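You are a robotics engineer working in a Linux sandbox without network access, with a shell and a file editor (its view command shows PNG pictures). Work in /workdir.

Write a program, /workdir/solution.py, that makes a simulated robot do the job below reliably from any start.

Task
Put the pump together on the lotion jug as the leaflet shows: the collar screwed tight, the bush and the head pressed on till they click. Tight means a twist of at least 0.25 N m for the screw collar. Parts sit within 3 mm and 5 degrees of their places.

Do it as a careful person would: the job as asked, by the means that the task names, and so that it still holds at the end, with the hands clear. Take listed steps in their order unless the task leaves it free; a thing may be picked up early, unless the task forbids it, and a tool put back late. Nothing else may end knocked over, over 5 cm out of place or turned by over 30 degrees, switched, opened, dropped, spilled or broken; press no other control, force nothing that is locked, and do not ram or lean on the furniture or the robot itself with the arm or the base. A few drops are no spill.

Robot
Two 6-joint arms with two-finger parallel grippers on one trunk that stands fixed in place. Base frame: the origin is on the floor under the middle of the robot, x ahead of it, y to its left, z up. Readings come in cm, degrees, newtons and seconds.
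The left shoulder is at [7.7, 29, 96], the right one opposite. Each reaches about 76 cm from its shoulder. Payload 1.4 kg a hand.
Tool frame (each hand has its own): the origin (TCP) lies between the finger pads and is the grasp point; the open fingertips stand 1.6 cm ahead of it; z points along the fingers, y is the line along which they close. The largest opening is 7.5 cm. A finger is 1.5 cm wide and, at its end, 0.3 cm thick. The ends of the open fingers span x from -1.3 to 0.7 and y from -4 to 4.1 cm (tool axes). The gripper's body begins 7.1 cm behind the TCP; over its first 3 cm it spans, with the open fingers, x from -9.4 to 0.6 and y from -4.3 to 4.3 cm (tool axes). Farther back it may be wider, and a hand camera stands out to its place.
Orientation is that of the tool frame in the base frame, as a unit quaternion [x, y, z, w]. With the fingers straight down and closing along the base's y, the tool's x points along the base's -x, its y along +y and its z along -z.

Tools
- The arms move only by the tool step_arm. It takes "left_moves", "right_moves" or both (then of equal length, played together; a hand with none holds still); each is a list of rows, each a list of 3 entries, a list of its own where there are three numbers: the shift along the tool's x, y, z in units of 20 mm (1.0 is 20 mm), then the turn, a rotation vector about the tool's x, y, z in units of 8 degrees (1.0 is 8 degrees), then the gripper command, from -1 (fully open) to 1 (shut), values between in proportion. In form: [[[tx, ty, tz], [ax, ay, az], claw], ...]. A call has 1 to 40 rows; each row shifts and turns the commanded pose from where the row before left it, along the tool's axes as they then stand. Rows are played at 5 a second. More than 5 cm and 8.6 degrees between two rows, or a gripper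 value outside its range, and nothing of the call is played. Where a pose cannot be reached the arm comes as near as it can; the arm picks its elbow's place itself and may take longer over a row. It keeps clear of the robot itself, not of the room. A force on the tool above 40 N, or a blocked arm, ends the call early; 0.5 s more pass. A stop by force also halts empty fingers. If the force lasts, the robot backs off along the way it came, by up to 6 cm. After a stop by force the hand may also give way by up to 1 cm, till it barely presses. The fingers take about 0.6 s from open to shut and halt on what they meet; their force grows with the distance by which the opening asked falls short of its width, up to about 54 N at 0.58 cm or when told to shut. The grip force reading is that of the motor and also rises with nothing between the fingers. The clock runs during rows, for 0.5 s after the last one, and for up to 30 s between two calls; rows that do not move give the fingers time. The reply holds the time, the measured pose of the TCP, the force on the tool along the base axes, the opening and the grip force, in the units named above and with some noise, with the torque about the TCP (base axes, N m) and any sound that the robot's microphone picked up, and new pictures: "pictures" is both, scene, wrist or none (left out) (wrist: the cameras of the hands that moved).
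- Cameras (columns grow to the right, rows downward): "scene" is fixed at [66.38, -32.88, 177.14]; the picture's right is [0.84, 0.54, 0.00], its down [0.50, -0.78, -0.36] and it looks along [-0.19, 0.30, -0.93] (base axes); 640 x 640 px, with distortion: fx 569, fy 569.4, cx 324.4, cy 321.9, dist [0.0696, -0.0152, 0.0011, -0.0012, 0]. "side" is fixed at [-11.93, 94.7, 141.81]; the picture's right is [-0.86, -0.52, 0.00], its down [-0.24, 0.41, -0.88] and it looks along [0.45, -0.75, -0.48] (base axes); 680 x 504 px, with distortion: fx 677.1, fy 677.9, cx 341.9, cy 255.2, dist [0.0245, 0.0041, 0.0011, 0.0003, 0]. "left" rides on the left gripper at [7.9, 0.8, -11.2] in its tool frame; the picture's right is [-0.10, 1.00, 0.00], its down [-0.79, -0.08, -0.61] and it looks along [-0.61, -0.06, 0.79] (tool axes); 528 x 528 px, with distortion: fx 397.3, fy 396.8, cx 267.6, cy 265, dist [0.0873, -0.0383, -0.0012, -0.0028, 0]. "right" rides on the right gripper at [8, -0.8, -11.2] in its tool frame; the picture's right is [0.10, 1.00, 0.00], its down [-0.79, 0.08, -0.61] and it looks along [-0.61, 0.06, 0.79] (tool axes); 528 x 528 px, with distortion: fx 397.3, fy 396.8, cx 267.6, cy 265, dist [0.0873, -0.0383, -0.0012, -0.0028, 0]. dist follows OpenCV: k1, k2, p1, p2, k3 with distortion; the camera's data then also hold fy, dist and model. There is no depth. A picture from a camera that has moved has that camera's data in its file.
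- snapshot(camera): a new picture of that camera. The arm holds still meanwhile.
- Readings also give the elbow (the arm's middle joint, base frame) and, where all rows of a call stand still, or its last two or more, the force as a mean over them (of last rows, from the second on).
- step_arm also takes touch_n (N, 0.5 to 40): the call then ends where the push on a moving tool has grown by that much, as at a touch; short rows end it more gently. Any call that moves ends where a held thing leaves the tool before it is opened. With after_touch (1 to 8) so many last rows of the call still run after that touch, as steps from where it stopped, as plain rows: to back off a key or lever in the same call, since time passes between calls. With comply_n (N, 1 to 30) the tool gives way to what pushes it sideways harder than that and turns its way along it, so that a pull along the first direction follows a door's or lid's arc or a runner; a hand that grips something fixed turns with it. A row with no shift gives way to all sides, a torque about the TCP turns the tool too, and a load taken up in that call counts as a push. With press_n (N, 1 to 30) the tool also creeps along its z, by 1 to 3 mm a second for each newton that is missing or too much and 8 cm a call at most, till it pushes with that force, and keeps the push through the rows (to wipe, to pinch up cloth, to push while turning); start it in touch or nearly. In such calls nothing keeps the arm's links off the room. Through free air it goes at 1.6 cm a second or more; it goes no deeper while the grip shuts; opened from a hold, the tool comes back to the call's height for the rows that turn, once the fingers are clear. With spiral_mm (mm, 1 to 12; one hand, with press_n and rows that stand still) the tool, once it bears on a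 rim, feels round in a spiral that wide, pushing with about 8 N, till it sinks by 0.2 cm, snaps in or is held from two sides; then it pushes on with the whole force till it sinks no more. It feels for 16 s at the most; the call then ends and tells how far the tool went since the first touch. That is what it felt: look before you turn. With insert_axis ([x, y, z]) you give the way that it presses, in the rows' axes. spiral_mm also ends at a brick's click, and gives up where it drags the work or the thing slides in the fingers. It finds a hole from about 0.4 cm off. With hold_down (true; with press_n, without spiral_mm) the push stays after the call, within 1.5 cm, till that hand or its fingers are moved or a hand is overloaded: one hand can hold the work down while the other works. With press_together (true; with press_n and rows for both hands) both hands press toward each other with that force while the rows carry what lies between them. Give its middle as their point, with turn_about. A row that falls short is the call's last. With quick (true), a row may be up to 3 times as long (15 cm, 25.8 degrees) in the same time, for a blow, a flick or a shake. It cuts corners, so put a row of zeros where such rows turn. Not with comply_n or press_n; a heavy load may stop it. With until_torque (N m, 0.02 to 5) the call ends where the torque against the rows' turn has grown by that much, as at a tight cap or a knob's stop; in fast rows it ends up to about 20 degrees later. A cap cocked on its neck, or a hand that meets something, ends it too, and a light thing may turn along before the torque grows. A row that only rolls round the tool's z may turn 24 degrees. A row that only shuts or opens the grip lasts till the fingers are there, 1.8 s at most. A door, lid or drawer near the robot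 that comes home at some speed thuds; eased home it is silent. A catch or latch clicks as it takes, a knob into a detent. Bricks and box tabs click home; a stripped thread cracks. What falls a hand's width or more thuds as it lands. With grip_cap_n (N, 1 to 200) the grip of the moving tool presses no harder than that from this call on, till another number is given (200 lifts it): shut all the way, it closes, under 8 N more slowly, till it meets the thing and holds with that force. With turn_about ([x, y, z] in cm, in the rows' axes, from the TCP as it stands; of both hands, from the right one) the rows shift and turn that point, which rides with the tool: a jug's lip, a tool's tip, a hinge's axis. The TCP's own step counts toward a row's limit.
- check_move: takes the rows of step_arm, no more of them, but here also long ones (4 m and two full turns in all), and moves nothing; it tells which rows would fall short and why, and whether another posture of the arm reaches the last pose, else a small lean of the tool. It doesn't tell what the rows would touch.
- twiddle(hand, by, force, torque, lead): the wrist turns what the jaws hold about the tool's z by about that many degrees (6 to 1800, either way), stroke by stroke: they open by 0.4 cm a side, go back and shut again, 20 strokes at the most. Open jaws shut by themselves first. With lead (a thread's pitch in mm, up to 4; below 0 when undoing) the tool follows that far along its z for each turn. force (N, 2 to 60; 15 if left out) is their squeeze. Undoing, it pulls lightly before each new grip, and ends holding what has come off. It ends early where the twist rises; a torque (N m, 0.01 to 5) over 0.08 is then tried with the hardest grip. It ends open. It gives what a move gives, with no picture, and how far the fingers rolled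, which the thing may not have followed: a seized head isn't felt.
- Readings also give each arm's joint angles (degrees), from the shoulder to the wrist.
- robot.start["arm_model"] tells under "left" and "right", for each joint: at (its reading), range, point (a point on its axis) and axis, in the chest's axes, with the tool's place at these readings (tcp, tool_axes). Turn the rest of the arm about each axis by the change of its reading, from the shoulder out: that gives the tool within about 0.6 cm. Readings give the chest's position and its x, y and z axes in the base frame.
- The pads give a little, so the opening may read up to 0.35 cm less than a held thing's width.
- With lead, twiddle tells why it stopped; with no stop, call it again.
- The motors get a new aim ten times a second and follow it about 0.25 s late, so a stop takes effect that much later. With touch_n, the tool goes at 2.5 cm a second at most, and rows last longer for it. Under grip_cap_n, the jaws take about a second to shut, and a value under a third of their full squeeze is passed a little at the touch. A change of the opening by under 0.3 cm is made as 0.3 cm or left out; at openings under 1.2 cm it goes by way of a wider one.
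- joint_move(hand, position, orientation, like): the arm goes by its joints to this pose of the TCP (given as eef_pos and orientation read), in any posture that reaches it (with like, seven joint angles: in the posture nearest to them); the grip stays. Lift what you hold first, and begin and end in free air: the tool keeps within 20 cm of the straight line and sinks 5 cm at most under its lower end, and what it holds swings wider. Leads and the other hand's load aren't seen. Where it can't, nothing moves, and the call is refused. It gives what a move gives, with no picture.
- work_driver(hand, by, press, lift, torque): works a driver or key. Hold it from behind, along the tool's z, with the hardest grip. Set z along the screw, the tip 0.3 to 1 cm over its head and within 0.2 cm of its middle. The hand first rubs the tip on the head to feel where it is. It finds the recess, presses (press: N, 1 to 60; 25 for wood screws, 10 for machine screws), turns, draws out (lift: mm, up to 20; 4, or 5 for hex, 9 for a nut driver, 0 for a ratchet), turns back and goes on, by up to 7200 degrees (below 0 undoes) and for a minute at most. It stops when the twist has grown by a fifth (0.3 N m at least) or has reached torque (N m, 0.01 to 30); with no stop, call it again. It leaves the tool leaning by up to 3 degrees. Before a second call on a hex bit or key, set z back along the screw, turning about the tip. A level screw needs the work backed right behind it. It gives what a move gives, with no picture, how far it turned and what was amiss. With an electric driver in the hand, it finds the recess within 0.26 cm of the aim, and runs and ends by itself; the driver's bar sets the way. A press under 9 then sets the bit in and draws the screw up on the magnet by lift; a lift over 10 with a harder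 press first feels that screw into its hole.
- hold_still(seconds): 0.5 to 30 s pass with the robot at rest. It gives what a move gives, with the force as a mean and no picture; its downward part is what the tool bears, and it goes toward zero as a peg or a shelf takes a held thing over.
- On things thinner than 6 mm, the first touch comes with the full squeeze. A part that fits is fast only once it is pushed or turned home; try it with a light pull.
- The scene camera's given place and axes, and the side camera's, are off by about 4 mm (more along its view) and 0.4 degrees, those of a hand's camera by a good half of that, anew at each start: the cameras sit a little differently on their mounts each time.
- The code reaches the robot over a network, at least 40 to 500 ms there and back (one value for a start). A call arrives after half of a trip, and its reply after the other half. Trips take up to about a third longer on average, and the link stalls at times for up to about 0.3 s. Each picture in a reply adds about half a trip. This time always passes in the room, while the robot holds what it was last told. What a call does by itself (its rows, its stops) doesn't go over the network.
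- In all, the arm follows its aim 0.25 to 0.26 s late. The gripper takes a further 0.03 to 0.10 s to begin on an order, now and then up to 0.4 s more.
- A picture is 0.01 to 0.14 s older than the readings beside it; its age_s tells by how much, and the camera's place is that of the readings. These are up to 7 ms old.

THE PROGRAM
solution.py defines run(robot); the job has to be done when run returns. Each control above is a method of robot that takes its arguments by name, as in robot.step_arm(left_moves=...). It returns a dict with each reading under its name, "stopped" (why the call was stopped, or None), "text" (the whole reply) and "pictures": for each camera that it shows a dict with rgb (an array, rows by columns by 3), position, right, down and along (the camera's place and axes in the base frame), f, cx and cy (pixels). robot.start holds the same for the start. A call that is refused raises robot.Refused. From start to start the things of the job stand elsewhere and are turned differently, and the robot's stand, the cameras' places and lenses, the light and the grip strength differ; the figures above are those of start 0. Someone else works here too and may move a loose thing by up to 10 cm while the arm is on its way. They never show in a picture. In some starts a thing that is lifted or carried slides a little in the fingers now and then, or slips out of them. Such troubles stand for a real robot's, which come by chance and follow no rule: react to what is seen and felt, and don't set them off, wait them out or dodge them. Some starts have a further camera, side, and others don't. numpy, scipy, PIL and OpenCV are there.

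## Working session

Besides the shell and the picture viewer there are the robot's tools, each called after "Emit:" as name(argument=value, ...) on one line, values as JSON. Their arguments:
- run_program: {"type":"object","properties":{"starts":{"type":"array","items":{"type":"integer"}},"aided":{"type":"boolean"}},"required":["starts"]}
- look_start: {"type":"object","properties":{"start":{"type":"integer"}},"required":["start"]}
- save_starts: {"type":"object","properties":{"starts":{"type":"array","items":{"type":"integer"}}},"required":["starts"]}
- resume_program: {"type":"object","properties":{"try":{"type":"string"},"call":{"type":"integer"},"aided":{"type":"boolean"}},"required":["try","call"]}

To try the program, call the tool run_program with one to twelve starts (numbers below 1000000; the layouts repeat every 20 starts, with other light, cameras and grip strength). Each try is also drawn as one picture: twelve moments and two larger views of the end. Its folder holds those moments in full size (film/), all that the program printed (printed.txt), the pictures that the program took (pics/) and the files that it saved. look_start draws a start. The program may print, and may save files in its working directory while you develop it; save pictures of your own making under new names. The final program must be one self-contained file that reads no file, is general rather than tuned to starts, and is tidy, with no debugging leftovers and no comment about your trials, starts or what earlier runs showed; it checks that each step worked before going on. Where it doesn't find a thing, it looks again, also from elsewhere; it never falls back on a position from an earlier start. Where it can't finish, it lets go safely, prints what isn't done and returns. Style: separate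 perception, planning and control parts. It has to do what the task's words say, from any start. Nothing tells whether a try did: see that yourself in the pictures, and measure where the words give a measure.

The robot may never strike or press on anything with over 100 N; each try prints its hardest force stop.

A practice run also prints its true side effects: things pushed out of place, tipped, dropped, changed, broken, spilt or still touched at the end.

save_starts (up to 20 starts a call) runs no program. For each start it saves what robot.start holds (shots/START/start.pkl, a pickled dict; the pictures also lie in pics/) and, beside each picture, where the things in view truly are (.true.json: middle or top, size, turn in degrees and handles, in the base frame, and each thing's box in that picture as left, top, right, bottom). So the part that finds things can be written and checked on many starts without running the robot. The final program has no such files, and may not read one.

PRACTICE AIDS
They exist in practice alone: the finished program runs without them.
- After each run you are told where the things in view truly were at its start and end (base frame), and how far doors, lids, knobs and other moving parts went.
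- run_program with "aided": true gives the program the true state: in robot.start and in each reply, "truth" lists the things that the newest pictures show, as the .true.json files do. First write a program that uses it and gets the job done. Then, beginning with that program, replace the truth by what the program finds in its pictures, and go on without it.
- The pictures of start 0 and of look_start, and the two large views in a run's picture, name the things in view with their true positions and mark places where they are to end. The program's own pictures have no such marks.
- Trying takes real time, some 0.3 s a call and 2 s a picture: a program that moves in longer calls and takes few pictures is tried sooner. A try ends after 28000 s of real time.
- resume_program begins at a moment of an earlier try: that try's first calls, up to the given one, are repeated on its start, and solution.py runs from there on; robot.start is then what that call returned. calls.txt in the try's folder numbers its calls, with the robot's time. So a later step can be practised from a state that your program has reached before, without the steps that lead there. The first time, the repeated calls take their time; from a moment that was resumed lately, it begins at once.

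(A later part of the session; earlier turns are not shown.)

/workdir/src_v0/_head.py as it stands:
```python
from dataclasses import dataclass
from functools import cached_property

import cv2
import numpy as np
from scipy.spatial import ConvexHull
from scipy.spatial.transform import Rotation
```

```bash
cd /workdir && cat src/_head.py src/a_geometry.py src/b_parts.py
```

```text
from dataclasses import dataclass
from functools import cache, cached_property
from itertools import product

import cv2
import numpy as np
from scipy.spatial import ConvexHull
from scipy.spatial.transform import Rotation
# ======================================================================================
# Geometry: frames and solids (lengths in cm, angles in radians unless named otherwise)
# ======================================================================================

UP = np.array([0.0, 0.0, 1.0])
DEG = np.pi / 180


def unit(v):
    v = np.asarray(v, float)
    return v / np.maximum(np.linalg.norm(v, axis=-1, keepdims=True), 1e-12)


def skew(v):
    return np.array([[0, -v[2], v[1]], [v[2], 0, -v[0]], [-v[1], v[0], 0.0]])


def rot(vector):
    return cv2.Rodrigues(np.asarray(vector, float))[0]


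def rot_vector(R):
    return Rotation.from_matrix(R[:3, :3]).as_rotvec()


def rot_between(a, b):
    """The smallest rotation that takes direction a to direction b."""
    a, b = unit(a), unit(b)
    axis = np.cross(a, b)
    if np.linalg.norm(axis) < 1e-9:
        axis = np.cross(a, [0.6, 0.8, 0.01])
    return rot(unit(axis) * angle_between(a, b))


def angle_between(a, b):
    return float(np.arccos(np.clip(unit(a) @ unit(b), -1, 1)))


def wrap(angle):
    return (angle + np.pi) % (2 * np.pi) - np.pi


def heading(v):
    return float(np.arctan2(v[1], v[0]))


def turn_onto(axis, a, b):
    """The angle about an axis that brings a nearest to b."""
    flat = np.sum(a * b, -1) - np.sum(a * axis, -1) * np.sum(b * axis, -1)
    return np.arctan2(np.sum(np.cross(a, b) * axis, -1), flat)


def turns(axis, angles):
    """A stack of rotations about one axis."""
    cross, angles = skew(axis), np.asarray(angles)[..., None, None]
    return np.eye(3) + np.sin(angles) * cross + (1 - np.cos(angles)) * (cross @ cross)


def frame(p=(0, 0, 0), R=None):
    T = np.eye(4)
    T[:3, 3] = p
    if R is not None:
        T[:3, :3] = R
    return T


def spin(angle, axis=UP):
    return frame(R=rot(np.asarray(axis) * angle))


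def inv(T):
    return frame(-T[:3, :3].T @ T[:3, 3], T[:3, :3].T)


def apply(T, points):
    return np.asarray(points) @ T[:3, :3].T + T[:3, 3]


def nudge(T, step):
    """T shifted by step[:3] and turned by step[3:] about its own origin, in its parent's axes."""
    return frame(T[:3, 3] + step[:3], rot(step[3:]) @ T[:3, :3])


def gap(A, B):
    """The step that nudges A onto B."""
    return np.r_[B[:3, 3] - A[:3, 3], rot_vector(B[:3, :3] @ A[:3, :3].T)]


def carry(origin, point):
    """The matrix that turns a step about one origin into the same step about another point."""
    matrix = np.eye(6)
    matrix[:3, 3:] = -skew(np.subtract(point, origin))
    return matrix


def both(T):
    """The matrix that takes a step from T's axes to its parent's."""
    matrix = np.zeros((6, 6))
    matrix[:3, :3] = matrix[3:, 3:] = T[:3, :3]
    return matrix


def spread(shift, turn_degrees):
    """A covariance of steps, from standard deviations for all axes or for each."""
    return np.diag(np.r_[np.broadcast_to(shift, 3), np.broadcast_to(turn_degrees, 3) * DEG] ** 2)


def blend(A, B, share):
    return nudge(A, gap(A, B) * share)


def along(a, b, spacing):
    """Shares of the way from a to b, about a spacing apart."""
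    n = max(1, int(round(np.linalg.norm(np.subtract(b, a)) / spacing)))
    return (np.arange(n) + 0.5) / n


class Lathe:
    """A turned solid, from an anticlockwise (radius, height) profile; a slot may open toward +x."""

    SIDES, CELL, MARGIN = 48, 0.02, 0.6

    def __init__(self, profile, place=None, slot=0.0):
        self.profile = np.array(profile, float)
        self.place = np.eye(4) if place is None else place
        self.back, self.slot = inv(self.place), slot
        r, z = self.profile.T
        self.centre = apply(self.place, [0, 0, (z.min() + z.max()) / 2])
        self.radius = float(np.hypot(r, z - (z.min() + z.max()) / 2).max())
        self.low = np.array([0.0, z.min() - self.MARGIN])
        self.high = np.array([r.max(), z.max()]) + self.MARGIN
        self.field = self._distance_field()
        self.angles = np.linspace(slot, 2 * np.pi - slot, self.SIDES + 1)

    def _distance_field(self):
        r, z = (np.arange(a, b + self.CELL, self.CELL) for a, b in zip(self.low, self.high))
        grid = np.stack(np.meshgrid(r + 1e-4, z + 1e-4, indexing="ij"), -1)
        nearest, inside = np.full(grid.shape[:2], np.inf), np.zeros(grid.shape[:2], bool)
        for a, b in zip(self.profile, np.roll(self.profile, -1, 0)):
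            if a[0] == b[0] == 0:
                continue
            share = np.clip((grid - a) @ (b - a) / ((b - a) @ (b - a)), 0, 1)
            nearest = np.minimum(nearest, np.linalg.norm(grid - a - share[..., None] * (b - a), axis=-1))
            if a[1] != b[1]:
                across = a[0] + (grid[..., 1] - a[1]) * (b[0] - a[0]) / (b[1] - a[1])
                inside ^= ((a[1] > grid[..., 1]) != (b[1] > grid[..., 1])) & (grid[..., 0] < across)
        return np.where(inside, -nearest, nearest)

    def distance(self, points):
        p = apply(self.back, points)
        r, z = np.hypot(p[..., 0], p[..., 1]), p[..., 2]
        rc, zc = np.minimum(r, self.high[0]), np.clip(z, self.low[1], self.high[1])
        d = self.field[(rc / self.CELL + 0.5).astype(int), ((zc - self.low[1]) / self.CELL + 0.5).astype(int)]
        d = d + np.hypot(r - rc, z - zc)
        if self.slot:
            d = np.maximum(d, p[..., 0] * np.sin(self.slot) - np.abs(p[..., 1]) * np.cos(self.slot))
        return d

    def blocks(self, points, eye):
        """Which of the points the solid hides from the eye."""
        length = np.linalg.norm(eye - points, axis=1)
        ways = (eye - points) / length[:, None]
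        middle = np.sum((self.centre - points) * ways, 1)
        square = self.radius ** 2 - np.sum((self.centre - points) ** 2, 1) + middle ** 2
        half = np.sqrt(np.maximum(square, 0))
        first, last = np.maximum(middle - half, 0), np.minimum(middle + half, length)
        hidden = np.zeros(len(points), bool)
        live = np.flatnonzero(first < last)
        at = first[live]
        while len(live):
            d = self.distance(points[live] + ways[live] * at[:, None])
            hidden[live[d < -0.025]] = True
            at = at + np.maximum(d, 0.07)
            go_on = (d >= -0.025) & (at < last[live])
            live, at = live[go_on], at[go_on]
        return hidden

    def _turned(self, rz, angles):
        return np.column_stack([rz[0] * np.cos(angles), rz[0] * np.sin(angles), np.full(len(angles), rz[1])])

    def _sides(self):
        ends = np.roll(self.profile, -1, 0)
        return self.profile, ends, unit((ends - self.profile) @ [[0, -1], [1, 0]])

    def edges(self, spacing):
        """Rows of point, tangent and the two normals that meet there."""
        starts, ends, normals = self._sides()
        rows, half = [], (self.angles[1] - self.angles[0]) / 2
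        for i, (a, b, n) in enumerate(zip(starts, ends, normals)):
            if a[0] > 0:
                span = self.angles[-1] - self.angles[0]
                t = self.angles[0] + span * along(0, span * a[0], spacing)
                rows.append([self._turned(a, t), self._turned((1, 0), t + np.pi / 2),
                             self._turned(normals[i - 1], t), self._turned(n, t)])
            if abs(n[0]) < 0.05 or a[0] == b[0] == 0:
                continue
            t = self.angles if self.slot else self.angles[1:]
            before, after = self._turned(n, t - half), self._turned(n, t + half)
            if self.slot:
                before[0], after[-1] = self._turned((1, 0), t[[0, -1]] + [-np.pi / 2, np.pi / 2])
            for share in along(a, b, spacing):
                rows.append([self._turned(a + share * (b - a), t), self._turned(unit(b - a), t), before, after])
        rows = np.concatenate([np.stack(row, 1) for row in rows]) @ self.place[:3, :3].T
        rows[:, 0] += self.place[:3, 3]
        return rows

    def skin(self, spacing):
        """Rows of surface point and normal."""
        rows, span = [], self.angles[-1] - self.angles[0]
        for a, b, n in zip(*self._sides()):
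            for share in along(a, b, spacing) if a[0] + b[0] > 0 else []:
                rz = a + share * (b - a)
                t = self.angles[0] + span * along(0, span * rz[0], spacing)
                rows.append(np.stack([self._turned(rz, t), self._turned(n, t)], 1))
        rows = np.concatenate(rows) @ self.place[:3, :3].T
        rows[:, 0] += self.place[:3, 3]
        return rows

    def corners(self):
        return apply(self.place, np.concatenate([self._turned(rz, self.angles[::2]) for rz in self.profile]))


class Coil(Lathe):
    """A spring: a cylinder to the touch, a thin wire to the eye."""

    def __init__(self, radius, length, wire, coils, end_coils):
        r, z = radius + wire / 2, (length + wire) / 2
        super().__init__([(0, -z), (r, -z), (r, z), (0, z)])
        t = np.linspace(0, coils, 640)
        height = np.interp(t, [0, end_coils, coils - end_coils, coils], np.array([-1, -0.975, 0.975, 1]) * length / 2)
        self.wire = np.column_stack([radius * np.cos(2 * np.pi * t), radius * np.sin(2 * np.pi * t), height])

    def blocks(self, points, eye):
        return np.zeros(len(points), bool)

    def edges(self, spacing):
        outward = unit(self.wire * [1, 1, 0])
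        return np.stack([self.wire, unit(np.gradient(self.wire, axis=0)), outward, -outward], 1)


class Hull:
    """The convex solid spanned by some points."""

    def __init__(self, points):
        self.hull = ConvexHull(np.array(points, float))
        self.planes = np.unique(self.hull.equations.round(5), axis=0)
        self.centre = (self.hull.min_bound + self.hull.max_bound) / 2
        self.radius = float(np.linalg.norm(self.hull.points - self.centre, axis=1).max())

    def distance(self, points):
        return (points @ self.planes[:, :3].T + self.planes[:, 3]).max(-1)

    def blocks(self, points, eye):
        here = points @ self.planes[:, :3].T + self.planes[:, 3] + 0.02
        there = self.planes[:, :3] @ eye + self.planes[:, 3] + 0.02
        cut = here / np.where(np.abs(here - there) < 1e-9, 1e-9, here - there)
        enter, leave = np.where(here > 0, cut, 0).max(1), np.where(there > 0, cut, 1).min(1)
        return (enter < leave) & ~((here > 0) & (there > 0)).any(1)

    def edges(self, spacing):
        rows, normals = [], self.hull.equations[:, :3]
        for i, (corners, others) in enumerate(zip(self.hull.simplices, self.hull.neighbors)):
            for k, j in enumerate(others):
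                if j > i and normals[i] @ normals[j] < 0.99999:
                    a, b = self.hull.points[np.delete(corners, k)]
                    rows += [[a + s * (b - a), unit(b - a), normals[i], normals[j]] for s in along(a, b, spacing)]
        return np.array(rows)

    def skin(self, spacing):
        rows, random = [], np.random.default_rng(0)
        for corners, plane in zip(self.hull.points[self.hull.simplices], self.hull.equations):
            area = np.linalg.norm(np.cross(corners[1] - corners[0], corners[2] - corners[0])) / 2
            count = int(area / spacing ** 2 + random.random())
            rows += [[p, plane[:3]] for p in random.dirichlet([1, 1, 1], count) @ corners]
        return np.array(rows).reshape(-1, 2, 3)

    def corners(self):
        return self.hull.points[self.hull.vertices]


def box(xs, ys, zs):
    return Hull([(x, y, z) for x in xs for y in ys for z in zs])


def rod(radius, a, b):
    length = np.linalg.norm(np.subtract(b, a))
    return Lathe([(0, 0), (radius, 0), (radius, length), (0, length)], frame(a, rot_between(UP, np.subtract(b, a))))


def sphere(radius):
    t = np.linspace(0, np.pi, 25)
    return Lathe(np.column_stack([np.sin(t).round(9), -np.cos(t)]) * radius)


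class Shape:
    """A union of solids, with its edges and its skin sampled."""

    def __init__(self, solids, spacing=0.12, skin_spacing=0.3):
        self.solids, self.spacing = solids, spacing
        self.edges = np.concatenate([self._outside(solid, solid.edges(spacing)) for solid in solids])
        self.creased = np.sum(self.edges[:, 2] * self.edges[:, 3], 1) < np.cos(28 * DEG)
        self.skin = np.concatenate([self._outside(solid, solid.skin(skin_spacing)) for solid in solids])
        self.corners = np.concatenate([solid.corners() for solid in solids])
        self.centre = (self.corners.min(0) + self.corners.max(0)) / 2
        self.radius = float(np.linalg.norm(self.corners - self.centre, axis=1).max())

    def _outside(self, owner, rows):
        for solid in self.solids:
            if solid is not owner:
                rows = rows[solid.distance(rows[:, 0]) > -0.03]
        return rows

    def distance(self, points):
        return np.min([solid.distance(points) for solid in self.solids], axis=0)

    def blocks(self, points, eye):
        hidden = np.zeros(len(points), bool)
        ways = points - eye
        for solid in self.solids:
            share = np.clip(ways @ (solid.centre - eye) / np.sum(ways ** 2, 1), 0, 1)
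            near = ~hidden & (np.linalg.norm(eye + share[:, None] * ways - solid.centre, axis=1) < solid.radius)
            if near.any():
                hidden[near] = solid.blocks(points[near], eye)
        return hidden

    def outline(self, eye):
        """The edges that face the eye as a rim or a crease, and which of them are rims."""
        to_eye = eye - self.edges[:, 0]
        first, second = (np.einsum("ij,ij->i", to_eye, self.edges[:, k]) > 0 for k in (2, 3))
        rim = first != second
        chosen = np.flatnonzero(rim | (first & self.creased))
        return chosen, rim[chosen]
# ======================================================================================
# Geometry: the pump's parts, the things around them, and the hand
# ======================================================================================

TABLE = 74.0
BOARD_THICKNESS = 0.8
NECK_HEIGHT = 12.6


def tube(inner, outer, height, x=0.0, y=0.0):
    return Lathe([(inner, 0), (outer, 0), (outer, height), (inner, height)], frame([x, y, 0]))


def rounded_square(half, corner, z):
    t = np.linspace(0, np.pi / 2, 7)
    arc = half - corner + corner * np.column_stack([np.cos(t), np.sin(t)])
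    return [(sx * x, sy * y, z) for x, y in arc for sx in (1, -1) for sy in (1, -1)]


def board(*fixtures):
    return Shape([box((-12.75, 12.75), (-12.75, 12.75), (-BOARD_THICKNESS, 0)), *fixtures], 0.2, 1.0)


FURNITURE = {
    "holder": Shape([box((-7.48, 7.48), (-7.48, 7.48), (0, 3))], 0.2, 1.0),
    "left board": board(tube(0.53, 1.05, 3.4, 6, -6), tube(1.4, 1.88, 0.47, 6, 5), tube(0, 0.79, 1.1, -4, 8),
                        tube(0.39, 0.7, 0.6, -8, 1), box((-9.2, -4.8), (-8.56, -8.04), (0, 0.8)),
                        box((-9.2, -4.8), (-5.96, -5.44), (0, 0.8))),
    "right board": board(tube(0, 0.84, 1.1, 7, -5.5), tube(0.32, 0.64, 0.6, -8, -0.5)),
    "jug": Shape([Lathe([(1.73, -2.5), (2.13, -2.5), (2.13, -2.29), (2.6, -2.29), (2.6, -1.93), (2.13, -1.93),
                         (2.13, 0), (1.73, 0)]),
                  Hull(rounded_square(5.18, 2.25, -11.5) + rounded_square(5.18, 2.25, -4.0)
                       + rounded_square(5.06, 2.25, -3.1) + rounded_square(2.8, 2.7, -2.4))], 0.12, 0.6),
}


@dataclass(frozen=True)
class Part:
    """A part in its own frame: z is up once it is fitted, and x is its front, if it has one."""
    shape: Shape
    seat: float                 # height of its origin above the jug's rim, once fitted
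    meets: float                # height above its seat at which it meets what is fitted already
    let_go: tuple               # heights above its seat at which the fingers may let go, the best first
    grips: tuple                # (height, width) where the pads may take it, the best first
    form: str = "round"         # "round", "ball", or "keyed" where its front has to face the label
    reversible: bool = False    # either end may be up
    squeeze: float = 30.0       # N
    sway: float = 180.0         # how far round from its front or back the fingers may come, in degrees


PARTS = {
    "gasket": Part(
        Shape([Lathe([(1.69, -0.15), (2.2, -0.15), (2.2, 0.15), (1.69, 0.15)])], 0.08, 0.2),
        seat=0.15, meets=0.0, let_go=(0.4, 0.55, 0.7), grips=((0.0, 4.4),), reversible=True, squeeze=6.0),
    "barrel": Part(
        Shape([Lathe([(0, -6.05), (0.39, -6.05), (0.5, -5.94), (0.5, -2.12), (1.6, -1.14), (1.6, 4.75), (2.2, 4.75),
                      (2.2, 5.05), (1.6, 5.05), (1.6, 6.05), (1.45, 6.05), (1.35, 5.95), (1.35, -0.9), (0, -2.0)])]),
        seat=-4.45, meets=6.3, let_go=(2.8, 3.4, 4.0, 4.6), grips=((3.2, 3.2), (2.2, 3.2), (0.5, 3.2), (-4.0, 1.0))),
    "steel ball": Part(
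        Shape([sphere(0.7)], 0.06, 0.15),
        seat=-5.4, meets=7.0, let_go=(7.9, 8.2), grips=((0.0, 1.4),), form="ball", squeeze=12.0),
    "spring": Part(
        Shape([Coil(1.16, 4.34, 0.16, 9, 0.75)]),
        seat=-3.2, meets=7.05, let_go=(4.8, 5.3, 5.8), grips=((1.2, 2.5),), reversible=True, squeeze=12.0),
    "piston": Part(
        Shape([Lathe([(0, -3.5), (1.1, -3.5), (1.3, -3.3), (1.3, -2.37), (1.19, -2.25), (0.9, -2.25), (0.9, 3.5),
                      (0.65, 3.5), (0.65, 1.5), (0, 1.5)])]),
        seat=2.5, meets=2.6, let_go=(0.2, 0.7), grips=((1.6, 1.8), (0.4, 1.8))),
    "bush": Part(
        Shape([Lathe([(0.95, -0.9), (1.22, -0.9), (1.3, -0.82), (1.3, -0.07), (1.59, -0.07), (1.59, 0.82),
                      (1.51, 0.9), (0.95, 0.9)])], 0.08, 0.2),
        seat=1.67, meets=5.2, let_go=(0.7, 1.2, 2.0), grips=((0.42, 3.2),)),
    "collar": Part(
        Shape([Lathe([(2.3, -1.15), (2.7, -1.15), (2.7, 1.03), (2.58, 1.15), (1.65, 1.15), (1.65, 0.9), (2.3, 0.9)])]),
        seat=-0.25, meets=2.0, let_go=(1.0,), grips=((0.1, 5.4),)),
    "blue ball": Part(
        Shape([sphere(0.6)], 0.06, 0.15),
        seat=4.5, meets=1.5, let_go=(2.2, 2.4), grips=((0.0, 1.2),), form="ball", squeeze=12.0),
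    "clip": Part(
        Shape([Lathe([(0.955, -0.98), (1.28, -0.98), (1.28, 0.98), (0.955, 0.98)], slot=0.8),
               box((-2.37, -1.1), (-0.125, 0.125), (-0.98, 0.98))], 0.08, 0.2),
        seat=3.55, meets=3.45, let_go=(0.15, 0.6), grips=((0.2, 2.56),), form="keyed", reversible=True, sway=31.0),
    "head": Part(
        Shape([Lathe([(0.93, -1.4), (1.25, -1.4), (1.25, 0.3), (1.88, 0.3), (1.88, 1.19), (1.2, 1.37), (0, 1.45),
                      (0, 0.1), (0.93, 0.1)]),
               rod(0.42, (1.5, 0, 0.81), (4.56, 0, 0.68)), rod(0.42, (4.46, 0, 0.78), (5.2, 0, -0.29))]),
        seat=5.95, meets=1.45, let_go=(0.3,), grips=((0.75, 3.76), (-0.65, 2.5)), form="keyed"),
}
SHAPES = {**FURNITURE, **{name: part.shape for name, part in PARTS.items()}}


def finger(side):
    """One finger in the tool's frame, with its pad in the plane y = 0."""
    tip = [(0.67, 0, 1.46), (0.67, 0.27, 1.46), (-0.41, 0, 1.46), (-0.41, 0.27, 1.46), (-1.55, 0.01, 0.3)]
    middle = [(0.67, 0.03, -1), (0.57, 0.77, -1), (-2.5, 0.03, -1), (-1.9, 0.6, -1)]
    root = [(0.67, 0.33, -6.1), (0.7, 2.32, -5.1), (0.7, 2.32, -6.1), (-6.8, 0.33, -6.1), (-4.5, 2.2, -6.1)]
    return Shape([Hull(np.array(points) * [1, side, 1]) for points in (tip + middle, middle + root)], 0.1, 0.35)


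SIDES = (1, -1)
FINGERS = [finger(side) for side in SIDES]
PALM = Shape([box((-9.5, 0.75), (-5.6, 5.6), (-10.0, -6.6)), box((-9.5, -3.5), (-5.6, 5.6), (-6.7, -4.8)),
              rod(3.6, (-4.4, 0, -10), (-4.4, 0, -23))], 1.0, 1.5)
CAMERA_BODY = Shape([box((-1.6, 1.6), (-1.6, 1.6), (-3.4, -0.1))], 1.0, 1.0)
LIMB = Shape([rod(4.2, (0, 0, -2), (0, 0, 28))], 2.0, 3.0)
WIDEST = 7.5
```

```bash
cd /workdir && cat src/c_kinematics.py src/d_view.py src/e_belief.py
```

```text
# ======================================================================================
# Geometry: the arms
# ======================================================================================

HANDS = ("left", "right")
JOINTS = [0, 1, 3, 4, 5, 6]
ACROSS = np.array([0.0, 1.0, 0.0])


def other(hand):
    return HANDS[hand == "left"]


def tool_pose(reply, hand):
    return frame(reply[hand + "_eef_pos"], Rotation.from_quat(reply[hand + "_orientation"]).as_matrix())


def joint_angles(reply, hand):
    return np.array(reply[hand + "_joint angles"], float)[JOINTS] * DEG


def pointing(azimuth, lean):
    """The tool's frame with the fingers down, swung toward the azimuth by the lean."""
    return spin(azimuth) @ spin(-lean, ACROSS) @ np.diag([-1.0, 1, -1, 1])


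class Chain:
    """An arm's kinematics as its motors know them: a yaw, three pitches, a sway and a roll."""

    def __init__(self, model, chest):
        self.zero = np.array(model["at"])[JOINTS] * DEG
        self.limits = np.array(model["range"])[JOINTS].T * DEG
        self.points = apply(chest, np.array(model["point"])[JOINTS])
        self.axes = unit(np.array(model["axis"])[JOINTS]) @ chest[:3, :3].T
        self.tool = chest @ frame(model["tcp"], Rotation.from_matrix(np.array(model["tool_axes"]).T).as_matrix())
        self.base = self.points[0]
        self.cross = np.array([skew(axis) for axis in self.axes])
        self.cross2 = self.cross @ self.cross
        self.plane = frame(self.base, rot(UP * turn_onto(UP, ACROSS, self.axes[1])))
        reach = np.linalg.lstsq(self.axes[4:].T * [1, -1], self.points[5] - self.points[4], rcond=None)[0]
        self.wrist = self.points[4] + reach[0] * self.axes[4]

    def links(self, q):
        """The tool's pose, and a point on and the direction of each joint's axis."""
        angle = (q - self.zero)[:, None, None]
        steps = np.tile(np.eye(4), (6, 1, 1))
        steps[:, :3, :3] += np.sin(angle) * self.cross + (1 - np.cos(angle)) * self.cross2
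        steps[:, :3, 3] = self.points - np.einsum("nij,nj->ni", steps[:, :3, :3], self.points)
        for i in range(1, 6):
            steps[i] = steps[i - 1] @ steps[i]
        rotations = steps[:, :3, :3]
        return (steps[5] @ self.tool, np.einsum("nij,nj->ni", rotations, self.points) + steps[:, :3, 3],
                np.einsum("nij,nj->ni", rotations, self.axes))

    def pose(self, q):
        return self.links(q)[0]

    def jacobian(self, q):
        pose, points, axes = self.links(q)
        return np.hstack([np.cross(axes, pose[:3, 3] - points), axes]).T

    def solve(self, poses, offsets=0.0):
        """Joint angles for one pose or a stack of them, and the angle left to the nearest limit."""
        moved = inv(self.plane) @ poses @ inv(self.tool)
        wrist = moved[..., :3, :3] @ self.wrist + moved[..., :3, 3]
        yaw = np.arctan2(wrist[..., 1], wrist[..., 0])
        turned = turns(UP, -yaw) @ moved[..., :3, :3] @ self.plane[:3, :3]
        sway_axis, roll_axis = self.axes[4:] @ self.plane[:3, :3]
        aim = turned @ roll_axis
        sway = np.arcsin(np.clip(aim[..., 1], -1, 1)) - np.arcsin(roll_axis[1])
        sway = sway * np.sign(np.cross(sway_axis, roll_axis)[1])
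        pitch = turn_onto(ACROSS, turns(sway_axis, sway) @ roll_axis, aim)
        rest = turns(sway_axis, -sway) @ turns(ACROSS, -pitch) @ turned
        roll = turn_onto(roll_axis, sway_axis, rest @ sway_axis)

        spots = apply(inv(self.plane), [*self.points[1:4], self.wrist]) @ [1, 0, -1j]
        upper, fore, last = np.diff(spots)
        span = np.hypot(wrist[..., 0], wrist[..., 1]) - 1j * wrist[..., 2] - spots[0] - last * np.exp(1j * pitch)
        cosine = (np.abs(span) ** 2 - abs(upper) ** 2 - abs(fore) ** 2) / (2 * abs(upper * fore))
        bend = np.arccos(np.clip(cosine, -1, 1))
        elbow = bend - np.angle(fore / upper)
        shoulder = np.angle(span / (upper + fore * np.exp(1j * elbow)))
        changes = [yaw * self.axes[0, 2], shoulder, elbow, pitch - shoulder - elbow, sway, roll]
        q = wrap(self.zero + np.stack(changes, -1) - offsets)
        room = np.minimum(q - self.limits[0], self.limits[1] - q).min(-1)
        return q, np.minimum(room, np.where(cosine < 1, bend, 1 - cosine) - 12 * DEG)
# ======================================================================================
# Perception 1: pictures, and fitting a shape's outline to them
# ======================================================================================

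BINS = 8


class Picture:
    """One picture with its lens. Points are given in the camera's frame."""

    def __init__(self, data):
        self.rgb = np.ascontiguousarray(data["rgb"])
        self.focal = np.array([data["f"], data.get("fy", data["f"])], float)
        self.middle = np.array([data["cx"], data["cy"]], float)
        self.dist = np.array(data.get("dist", np.zeros(5)), float)
        self.size = np.array(self.rgb.shape[1::-1])
        axes = np.column_stack([data["right"], data["down"], data["along"]])
        self.told_pose = frame(data["position"], Rotation.from_matrix(axes).as_matrix())

    @cached_property
    def edges(self):
        return Relief.of_edges(self.rgb)

    @cached_property
    def wires(self):
        return Relief.of_wires(self.rgb)

    def project(self, points):
        xy = np.clip(points[..., :2] / np.maximum(points[..., 2:], 0.1), -1.1, 1.1)
        x, y = xy[..., 0], xy[..., 1]
        k1, k2, p1, p2, k3 = self.dist
        r2 = x * x + y * y
        radial = 1 + r2 * (k1 + r2 * (k2 + r2 * k3))
        bent = [x * radial + 2 * p1 * x * y + p2 * (r2 + 2 * x * x),
                y * radial + 2 * p2 * x * y + p1 * (r2 + 2 * y * y)]
        return np.stack(bent, -1) * self.focal + self.middle

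    def rays(self, pixels):
        K = np.array([[self.focal[0], 0, self.middle[0]], [0, self.focal[1], self.middle[1]], [0, 0, 1]])
        xy = cv2.undistortPoints(np.array(pixels, float).reshape(-1, 1, 2), K, self.dist)[:, 0]
        return np.column_stack([xy, np.ones(len(xy))])

    def holds(self, pixels, border=2):
        return np.all((pixels >= border) & (pixels <= self.size - 1 - border), axis=-1)

    def flow(self, points, origin):
        """How the points' pixels move with a step (shift, turn about origin) of their body."""
        to_pixel = np.zeros((len(points), 2, 3))
        to_pixel[:, 0, 0] = to_pixel[:, 1, 1] = 1
        to_pixel[:, :, 2] = -points[:, :2] / points[:, 2:]
        to_pixel *= (self.focal / points[:, 2:])[:, :, None]
        return np.concatenate([to_pixel, np.cross((points - origin)[:, None], to_pixel)], 2)


def sample(image, pixels, method=cv2.INTER_LINEAR):
    pixels = np.asarray(pixels, np.float32)
    flat = pixels.reshape(-1, 2)
    rows = np.resize(flat, (len(flat) // 512 + 1, 512, 2))
    values = cv2.remap(image, rows, None, method, borderMode=cv2.BORDER_REPLICATE)
    return values.reshape(-1, *image.shape[2:])[:len(flat)].reshape(pixels.shape[:-1] + image.shape[2:])


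class Relief:
    """For each pixel, how strongly and in which direction a line passes: xx, xy and yy of a tensor."""

    def __init__(self, tensor):
        self.tensor = np.dstack(tensor).astype(np.float32)
        self.floor = max(1.6, 1.6 * float(np.sqrt(np.median(self.tensor[::4, ::4, 0]))))
        self.nearness = {}

    @classmethod
    def of_edges(cls, rgb):
        soft = cv2.GaussianBlur(rgb.astype(np.float32), (0, 0), 0.6)
        gx, gy = (cv2.Scharr(soft, cv2.CV_32F, dx, 1 - dx, scale=1 / 32) for dx in (1, 0))
        return cls([np.einsum("ijk,ijk->ij", a, b) for a, b in ((gx, gx), (gx, gy), (gy, gy))])

    @classmethod
    def of_wires(cls, rgb):
        soft = cv2.GaussianBlur(np.sqrt(rgb[..., 0].astype(np.float32)), (0, 0), 0.9)
        xx, xy, yy = (cv2.Sobel(soft, cv2.CV_32F, dx, 2 - dx, scale=-12) for dx in (2, 1, 0))
        split = np.hypot(xx - yy, 2 * xy) + 1e-6
        power = np.maximum(xx + yy + split, 0) ** 2 / 8
        return cls([power * (1 + (xx - yy) / split), power * 2 * xy / split, power * (1 - (xx - yy) / split)])

    def peaks(self, pixels, normals, reach):
        """Offsets and worth of the clearest lines across each pixel, within reach."""
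        offsets = np.arange(-reach - 1, reach + 1.01, 0.5)
        spots = (pixels[:, None, None] + normals[:, None, None] * offsets[:, None, None]
                 + (normals @ [[0, 1], [-1, 0]])[:, None, None] * np.array([-1.5, 0, 1.5])[:, None])
        xx, xy, yy = sample(self.tensor, spots, cv2.INTER_CUBIC).mean(2).transpose(2, 0, 1)
        c, s = normals[:, :1], normals[:, 1:]
        power = c * c * xx + 2 * c * s * xy + s * s * yy
        across, lengthwise = np.sqrt(np.maximum(power, 0)), np.sqrt(np.maximum(xx + yy - power, 0))
        before, here, after = across[:, :-2], across[:, 1:-1], across[:, 2:]
        clear = np.maximum(here - 1.3 * lengthwise[:, 1:-1], 0)
        worth = np.where((here > before) & (here >= after), clear ** 2 / (clear ** 2 + (2 * self.floor) ** 2), 0)
        worth *= np.minimum(1, 0.5 + here / np.maximum(here.max(1, keepdims=True), 1e-6))
        exact = offsets[1:-1] + 0.25 * (after - before) / np.maximum(2 * here - before - after, 1e-6)
        best = np.argsort(-worth, 1)[:, :4]
        return np.take_along_axis(np.clip(exact, -99, 99), best, 1), np.take_along_axis(worth, best, 1)

    def near_line(self, blur):
        """For each of some directions, how near (0 to 255) each pixel is to a line that lies across it."""
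        if not self.nearness:
            xx, xy, yy = cv2.split(cv2.blur(self.tensor, (3, 3)))
            self.nearness[0] = []
            for angle in np.arange(BINS) * np.pi / BINS:
                c, s = np.float32(np.cos(angle)), np.float32(np.sin(angle))
                across = c * c * xx + 2 * c * s * xy + s * s * yy
                clear = np.maximum(across - 4 * (xx + yy - across), 0)
                self.nearness[0].append((255 * clear / (clear + np.float32(2.5 * self.floor) ** 2)).astype(np.uint8))
        if blur not in self.nearness:
            disc = cv2.getStructuringElement(cv2.MORPH_ELLIPSE, (2 * blur - 1,) * 2)
            self.nearness[blur] = np.array([cv2.GaussianBlur(cv2.dilate(layer, disc), (0, 0), 0.7 * blur)
                                            for layer in self.nearness[0]])
        return self.nearness[blur]


class Outline:
    """The visible edge points of a shape that stands at a pose in the camera's frame."""

    def __init__(self, picture, shape, pose, hidden, most=320):
        eye = inv(pose)[:3, 3]
        chosen, rim = shape.outline(eye)
        points = apply(pose, shape.edges[chosen, 0])
        seen = (points[:, 2] > 3) & picture.holds(picture.project(points))
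        chosen, rim, points = chosen[seen], rim[seen], points[seen]
        spacing = shape.spacing * picture.focal[0] / np.median(points[:, 2]) if len(points) else 1
        count = min(int(len(points) * min(1, spacing / 2)), 2 * most)
        keep = np.random.default_rng(0).permutation(len(points))[:count]
        self.in_frame = len(keep)
        keep = keep[~shape.blocks(shape.edges[chosen[keep], 0], eye)]
        unhidden = len(keep)
        keep = keep[~hidden(points[keep])]
        self.share_seen = len(keep) / max(unhidden, 1)
        keep = keep[:most]
        self.picture, self.index = picture, chosen[keep]
        self.points, self.tangents = shape.edges[self.index, 0], shape.edges[self.index, 1]
        self.rim = rim[keep]
        self.weights = np.where(self.rim, 1.0, 0.6)

    def __len__(self):
        return len(self.points)

    def seen_at(self, pose):
        """Pixels, their normals, and their flow with a step of the pose."""
        points = apply(pose, self.points)
        flow = self.picture.flow(points, pose[:3, 3])
        tangents = unit(np.einsum("nij,nj->ni", flow[:, :, :3], self.tangents @ pose[:3, :3].T))
        return self.picture.project(points), tangents @ [[0, -1], [1, 0]], flow


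@dataclass
class Fit:
    """A pose in the camera's frame, and what the picture says about steps from it."""
    pose: np.ndarray
    support: float = 0.0
    count: int = 0
    share_seen: float = 0.0
    surprise: float = 0.0
    information: np.ndarray = None
    pull: np.ndarray = None


class Fitter:
    """Fits one shape to one picture, given a guess of its pose and that guess's covariance."""

    def __init__(self, picture, relief, shape, guess, covariance, hidden):
        self.picture, self.relief, self.shape, self.hidden = picture, relief, shape, hidden
        self.guess, self.covariance = guess, covariance + 1e-10 * np.eye(6)

    def outline(self, pose):
        return Outline(self.picture, self.shape, pose, self.hidden)

    def best(self, tries=3):
        outline = self.outline(self.guess)
        if len(outline) < 8:
            return Fit(self.guess)
        fits = [self.settle(start, reach) for start, reach in self.starts(outline, tries)]
        return max(fits, key=lambda fit: fit.support - 0.004 * fit.surprise)

    def starts(self, outline, tries):
        """Promising poses, from a random search over what the covariance allows."""
        pixels, normals, flow = (a[:110] for a in outline.seen_at(self.guess))
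        weights = outline.weights[:110] / outline.weights[:110].sum()
        root = np.linalg.cholesky(self.covariance)
        sway = np.einsum("ni,nij->nj", normals, flow) @ root
        _, sizes, modes = np.linalg.svd(sway / np.sqrt(len(sway)), full_matrices=False)
        if sizes[0] < 1.2:
            return [(self.guess, 3)]
        sizes, modes = sizes[sizes > 0.4], modes[sizes > 0.4]
        moves = (flow @ root @ modes.T).reshape(-1, len(modes)).T.astype(np.float32)
        layer = np.round(np.arctan2(normals[:, 1], normals[:, 0]) / np.pi * BINS).astype(int) % BINS
        random = np.random.default_rng(0)
        draws = np.vstack([np.zeros(len(modes)), random.normal(size=(900, len(modes))) * 1.4])
        for blur in [b for b in (8, 4, 2) if b < 0.6 * sizes[0]] + [1]:
            spots = pixels + (draws.astype(np.float32) @ moves).reshape(len(draws), -1, 2)
            spots = np.clip(spots + 0.5, 0, self.picture.size - 1).astype(np.int32)
            score = self.relief.near_line(blur)[layer, spots[..., 1], spots[..., 0]] @ weights / 255
            ranked = draws[np.argsort(0.004 * np.sum(draws ** 2, 1) - score)]
            leaders = distinct(ranked[:150], sizes, 1.5 * blur + 1, 10)
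            jitter = random.normal(size=(len(leaders), 70, len(modes))) * np.minimum(0.6 * blur / sizes, 0.7)
            jitter[:, 0] = 0
            draws = (leaders[:, None] + jitter).reshape(-1, len(modes))
        return [(nudge(self.guess, root @ modes.T @ draw), 4) for draw in leaders[:tries]]

    def settle(self, pose, reach):
        """Robust least squares between the outline and the nearest clear edges."""
        stiffness = np.linalg.inv(self.covariance)
        fit = Fit(pose)
        for stage, width in enumerate((reach / 2, 1.0, 0.7)):
            if stage < 2:
                outline = self.outline(pose)
            if len(outline) < 8:
                return fit
            pixels, normals, flow = outline.seen_at(pose)
            offsets, worth = self.relief.peaks(pixels, normals, int(np.ceil(2 * width)) + 1)
            worth = worth * self.picture.holds(pixels)[:, None]
            J = np.einsum("ni,nij->nj", normals, flow)
            rows, prior, step = np.arange(len(J)), gap(pose, self.guess), np.zeros(6)
            for _ in range(5):
                match = worth / (1 + ((offsets - (J @ step)[:, None]) / width) ** 2) ** 2
                nearest = match.argmax(1)
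                weights = match[rows, nearest] * outline.weights / (1.2 * width) ** 2
                information, pull = (J.T * weights) @ J, (J.T * weights) @ offsets[rows, nearest]
                step = np.linalg.solve(information + stiffness, pull + stiffness @ prior)
            pose = nudge(pose, step)
        misses = offsets - (J @ step)[:, None]
        hits = (np.minimum(1, 1.5 * worth) * np.exp(-(misses / 1.2) ** 4)).max(1)
        off = gap(self.guess, pose)
        return Fit(pose, float(np.average(hits, weights=outline.weights)), len(outline), outline.share_seen,
                   float(off @ stiffness @ off), information, pull - information @ step)


def distinct(ranked, scales, apart, most):
    """The first rows that lie apart from all those before them."""
    chosen, free = [], np.ones(len(ranked), bool)
    while free.any() and len(chosen) < most:
        chosen.append(ranked[free.argmax()])
        free &= np.linalg.norm((ranked - chosen[-1]) * scales, axis=1) > apart
    return np.array(chosen)
# ======================================================================================
# Perception 2: one Kalman filter over the arms' errors, the cameras and all things
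# ======================================================================================

class ArmErrors:
    """How a tool's true pose differs from its reading.

    The values are: the base's shift (3) and turn (3), the joints' offsets (6), the sag of elbow and
    wrist and the sway's gain (3), the links' lengths (3), and the joints' present play (6).
    """

    PLAY = np.array([0.13, 0.06, 0.03, 0.06, 0.04, 0.04]) * DEG
    SIGMA = np.r_[0.7, 0.5, 0.3, np.array([0.4, 0.5, 0.6, 0.05, 0.5, 0.2, 2.3, 2.3, 2.3, 0.2, 0.35, 0.15]) * DEG,
                  0.09, 0.09, 0.09, PLAY]
    USUAL = np.r_[0, 0, 0, np.array([0, -0.9, 0, 0, 0.7, 0, 0, 0, 0, 0.1, 0.75, -0.27]) * DEG, np.zeros(9)]

    def __init__(self, chain, reading):
        self.chain, self.values = chain, self.USUAL.copy()
        self.read(reading)

    def read(self, reading):
        self.reading, self.q = reading, self.chain.solve(reading)[0]
        tool, points, axes = self.chain.links(self.q)
        palm = apply(tool, [-3, 0, -9])
        loads = [0.8 * (points[3] - points[2]) / 2 + 0.5 * (points[4] - points[2]) + 0.6 * (palm - points[2]),
                 0.5 * (points[4] - points[3]) + 0.6 * (palm - points[3])]
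        self.loading = np.zeros((6, 3))
        self.loading[[2, 3, 4], [0, 1, 2]] = [*(np.cross(loads, -UP) @ axes[2] / 20), self.q[4] - np.pi / 2]
        self.lengths = unit(np.diff(points[1:5], axis=0)).T

    def base(self):
        return nudge(frame(self.chain.base), self.values[:6]) @ frame(-self.chain.base)

    def offsets(self):
        return self.values[6:12] + self.loading @ self.values[12:15] + self.values[18:]

    def locate(self):
        """The true pose, and how it moves with the values."""
        q = self.q + self.offsets()
        pose = self.base() @ self.chain.pose(q) @ inv(self.chain.pose(self.q)) @ self.reading
        pose[:3, 3] += self.lengths @ self.values[15:18]
        J = self.chain.jacobian(q)
        stretch = np.vstack([self.lengths, np.zeros((3, 3))])
        return pose, np.hstack([carry(self.chain.base, pose[:3, 3]), J, J @ self.loading, stretch, J])

    def pose_at(self, q):
        return self.base() @ self.chain.pose(q + self.offsets())

    def solve(self, poses):
        """Joint readings at which the tool truly has these poses, and the angle left to a limit."""
        return self.chain.solve(inv(self.base()) @ poses, self.offsets())


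class Belief:
    """Poses, each relative to a parent (None is the base), with one covariance over all their steps."""

    def __init__(self):
        self.arms, self.poses, self.parents, self.slots = {}, {}, {}, {}
        self.covariance = np.zeros((0, 0))

    def _reset(self, name, block):
        if name not in self.slots:
            self.slots[name] = slice(len(self.covariance), len(self.covariance) + len(block))
            self.covariance = np.pad(self.covariance, (0, len(block)))
        slot = self.slots[name]
        self.covariance[slot] = self.covariance[:, slot] = 0
        self.covariance[slot, slot] = block

    def add_arm(self, hand, arm):
        self.arms[hand] = arm
        self._reset(hand, np.diag(arm.SIGMA ** 2))

    def put(self, name, pose, covariance, parent=None):
        """Starts afresh with a pose; the covariance is in the thing's own axes."""
        self.poses[name], self.parents[name] = pose, parent
        self._reset(name, both(pose) @ covariance @ both(pose).T)

    def forget(self, name):
        self.poses.pop(name, None)
        self.parents.pop(name, None)

    def loosen(self, name, covariance):
        """Allows for the thing having moved; the covariance is in its own axes."""
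        axes, slot = both(self.poses[name]), self.slots[name]
        self.covariance[slot, slot] += axes @ covariance @ axes.T

    def arm_moved(self, hand, travel):
        """A joint that has travelled rests anywhere in its play."""
        arm, slot = self.arms[hand], self.slots[hand]
        kept, play = np.exp(-travel / (3 * arm.PLAY)), np.arange(slot.stop - 6, slot.stop)
        arm.values[-6:] *= kept
        self.covariance[play] *= kept[:, None]
        self.covariance[:, play] *= kept
        self.covariance[play, play] += (1 - kept ** 2) * arm.PLAY ** 2

    def locate(self, name):
        """The pose in the base frame, and how it moves with the whole state."""
        J = np.zeros((6, len(self.covariance)))
        if name is None:
            return np.eye(4), J
        if name in self.arms:
            pose, J[:, self.slots[name]] = self.arms[name].locate()
            return pose, J
        parent, J = self.locate(self.parents[name])
        pose = parent @ self.poses[name]
        J = carry(parent[:3, 3], pose[:3, 3]) @ J
        J[:, self.slots[name]] += both(parent)
        return pose, J

    def pose(self, name):
        return self.locate(name)[0]

    def between(self, viewer, name):
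        """The pose in the viewer's frame, and how it moves with the whole state."""
        (A, JA), (B, JB) = self.locate(viewer), self.locate(name)
        return inv(A) @ B, both(A).T @ (JB - carry(A[:3, 3], B[:3, 3]) @ JA)

    def doubt(self, viewer, name):
        J = self.between(viewer, name)[1]
        return J @ self.covariance @ J.T

    def attach(self, name, parent):
        """From now on the thing moves with this parent."""
        pose, J = self.between(parent, name)
        change = np.eye(len(self.covariance))
        change[self.slots[name]] = J
        self.covariance = change @ self.covariance @ change.T
        self.poses[name], self.parents[name] = pose, parent

    def correct(self, J, misses, noise):
        reach = self.covariance @ J.T
        gain = np.linalg.solve(J @ reach + noise, reach.T).T
        step = gain @ misses
        self.covariance -= gain @ reach.T
        self.covariance = (self.covariance + self.covariance.T) / 2
        for hand, arm in self.arms.items():
            arm.values += step[self.slots[hand]]
        for name, pose in self.poses.items():
            self.poses[name] = nudge(pose, step[self.slots[name]])

    def constrain(self, viewer, name, rule, sigma):
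        """Takes in that rule(pose in the viewer's frame) is zero, within sigma."""
        pose, J = self.between(viewer, name)
        value = np.atleast_1d(rule(pose))
        slopes = np.array([(np.atleast_1d(rule(nudge(pose, step))) - value) / 1e-4 for step in np.eye(6) * 1e-4])
        self.correct(slopes.T @ J, -value, np.diag(np.broadcast_to(sigma, value.shape) ** 2))

    def absorb(self, camera, name, fit, nuisance):
        """Takes in a fit; the nuisance is the covariance of the errors that it cannot know of."""
        pose, J = self.between(camera, name)
        sizes, axes = np.linalg.eigh(fit.information * 0.3)
        sizes, axes = sizes[sizes > 1], axes[:, sizes > 1]
        H = (axes * np.sqrt(sizes)).T
        misses = H @ gap(pose, fit.pose) + axes.T @ fit.pull * 0.3 / np.sqrt(sizes)
        self.correct(H @ J, misses, np.eye(len(H)) + H @ nuisance @ H.T)
```

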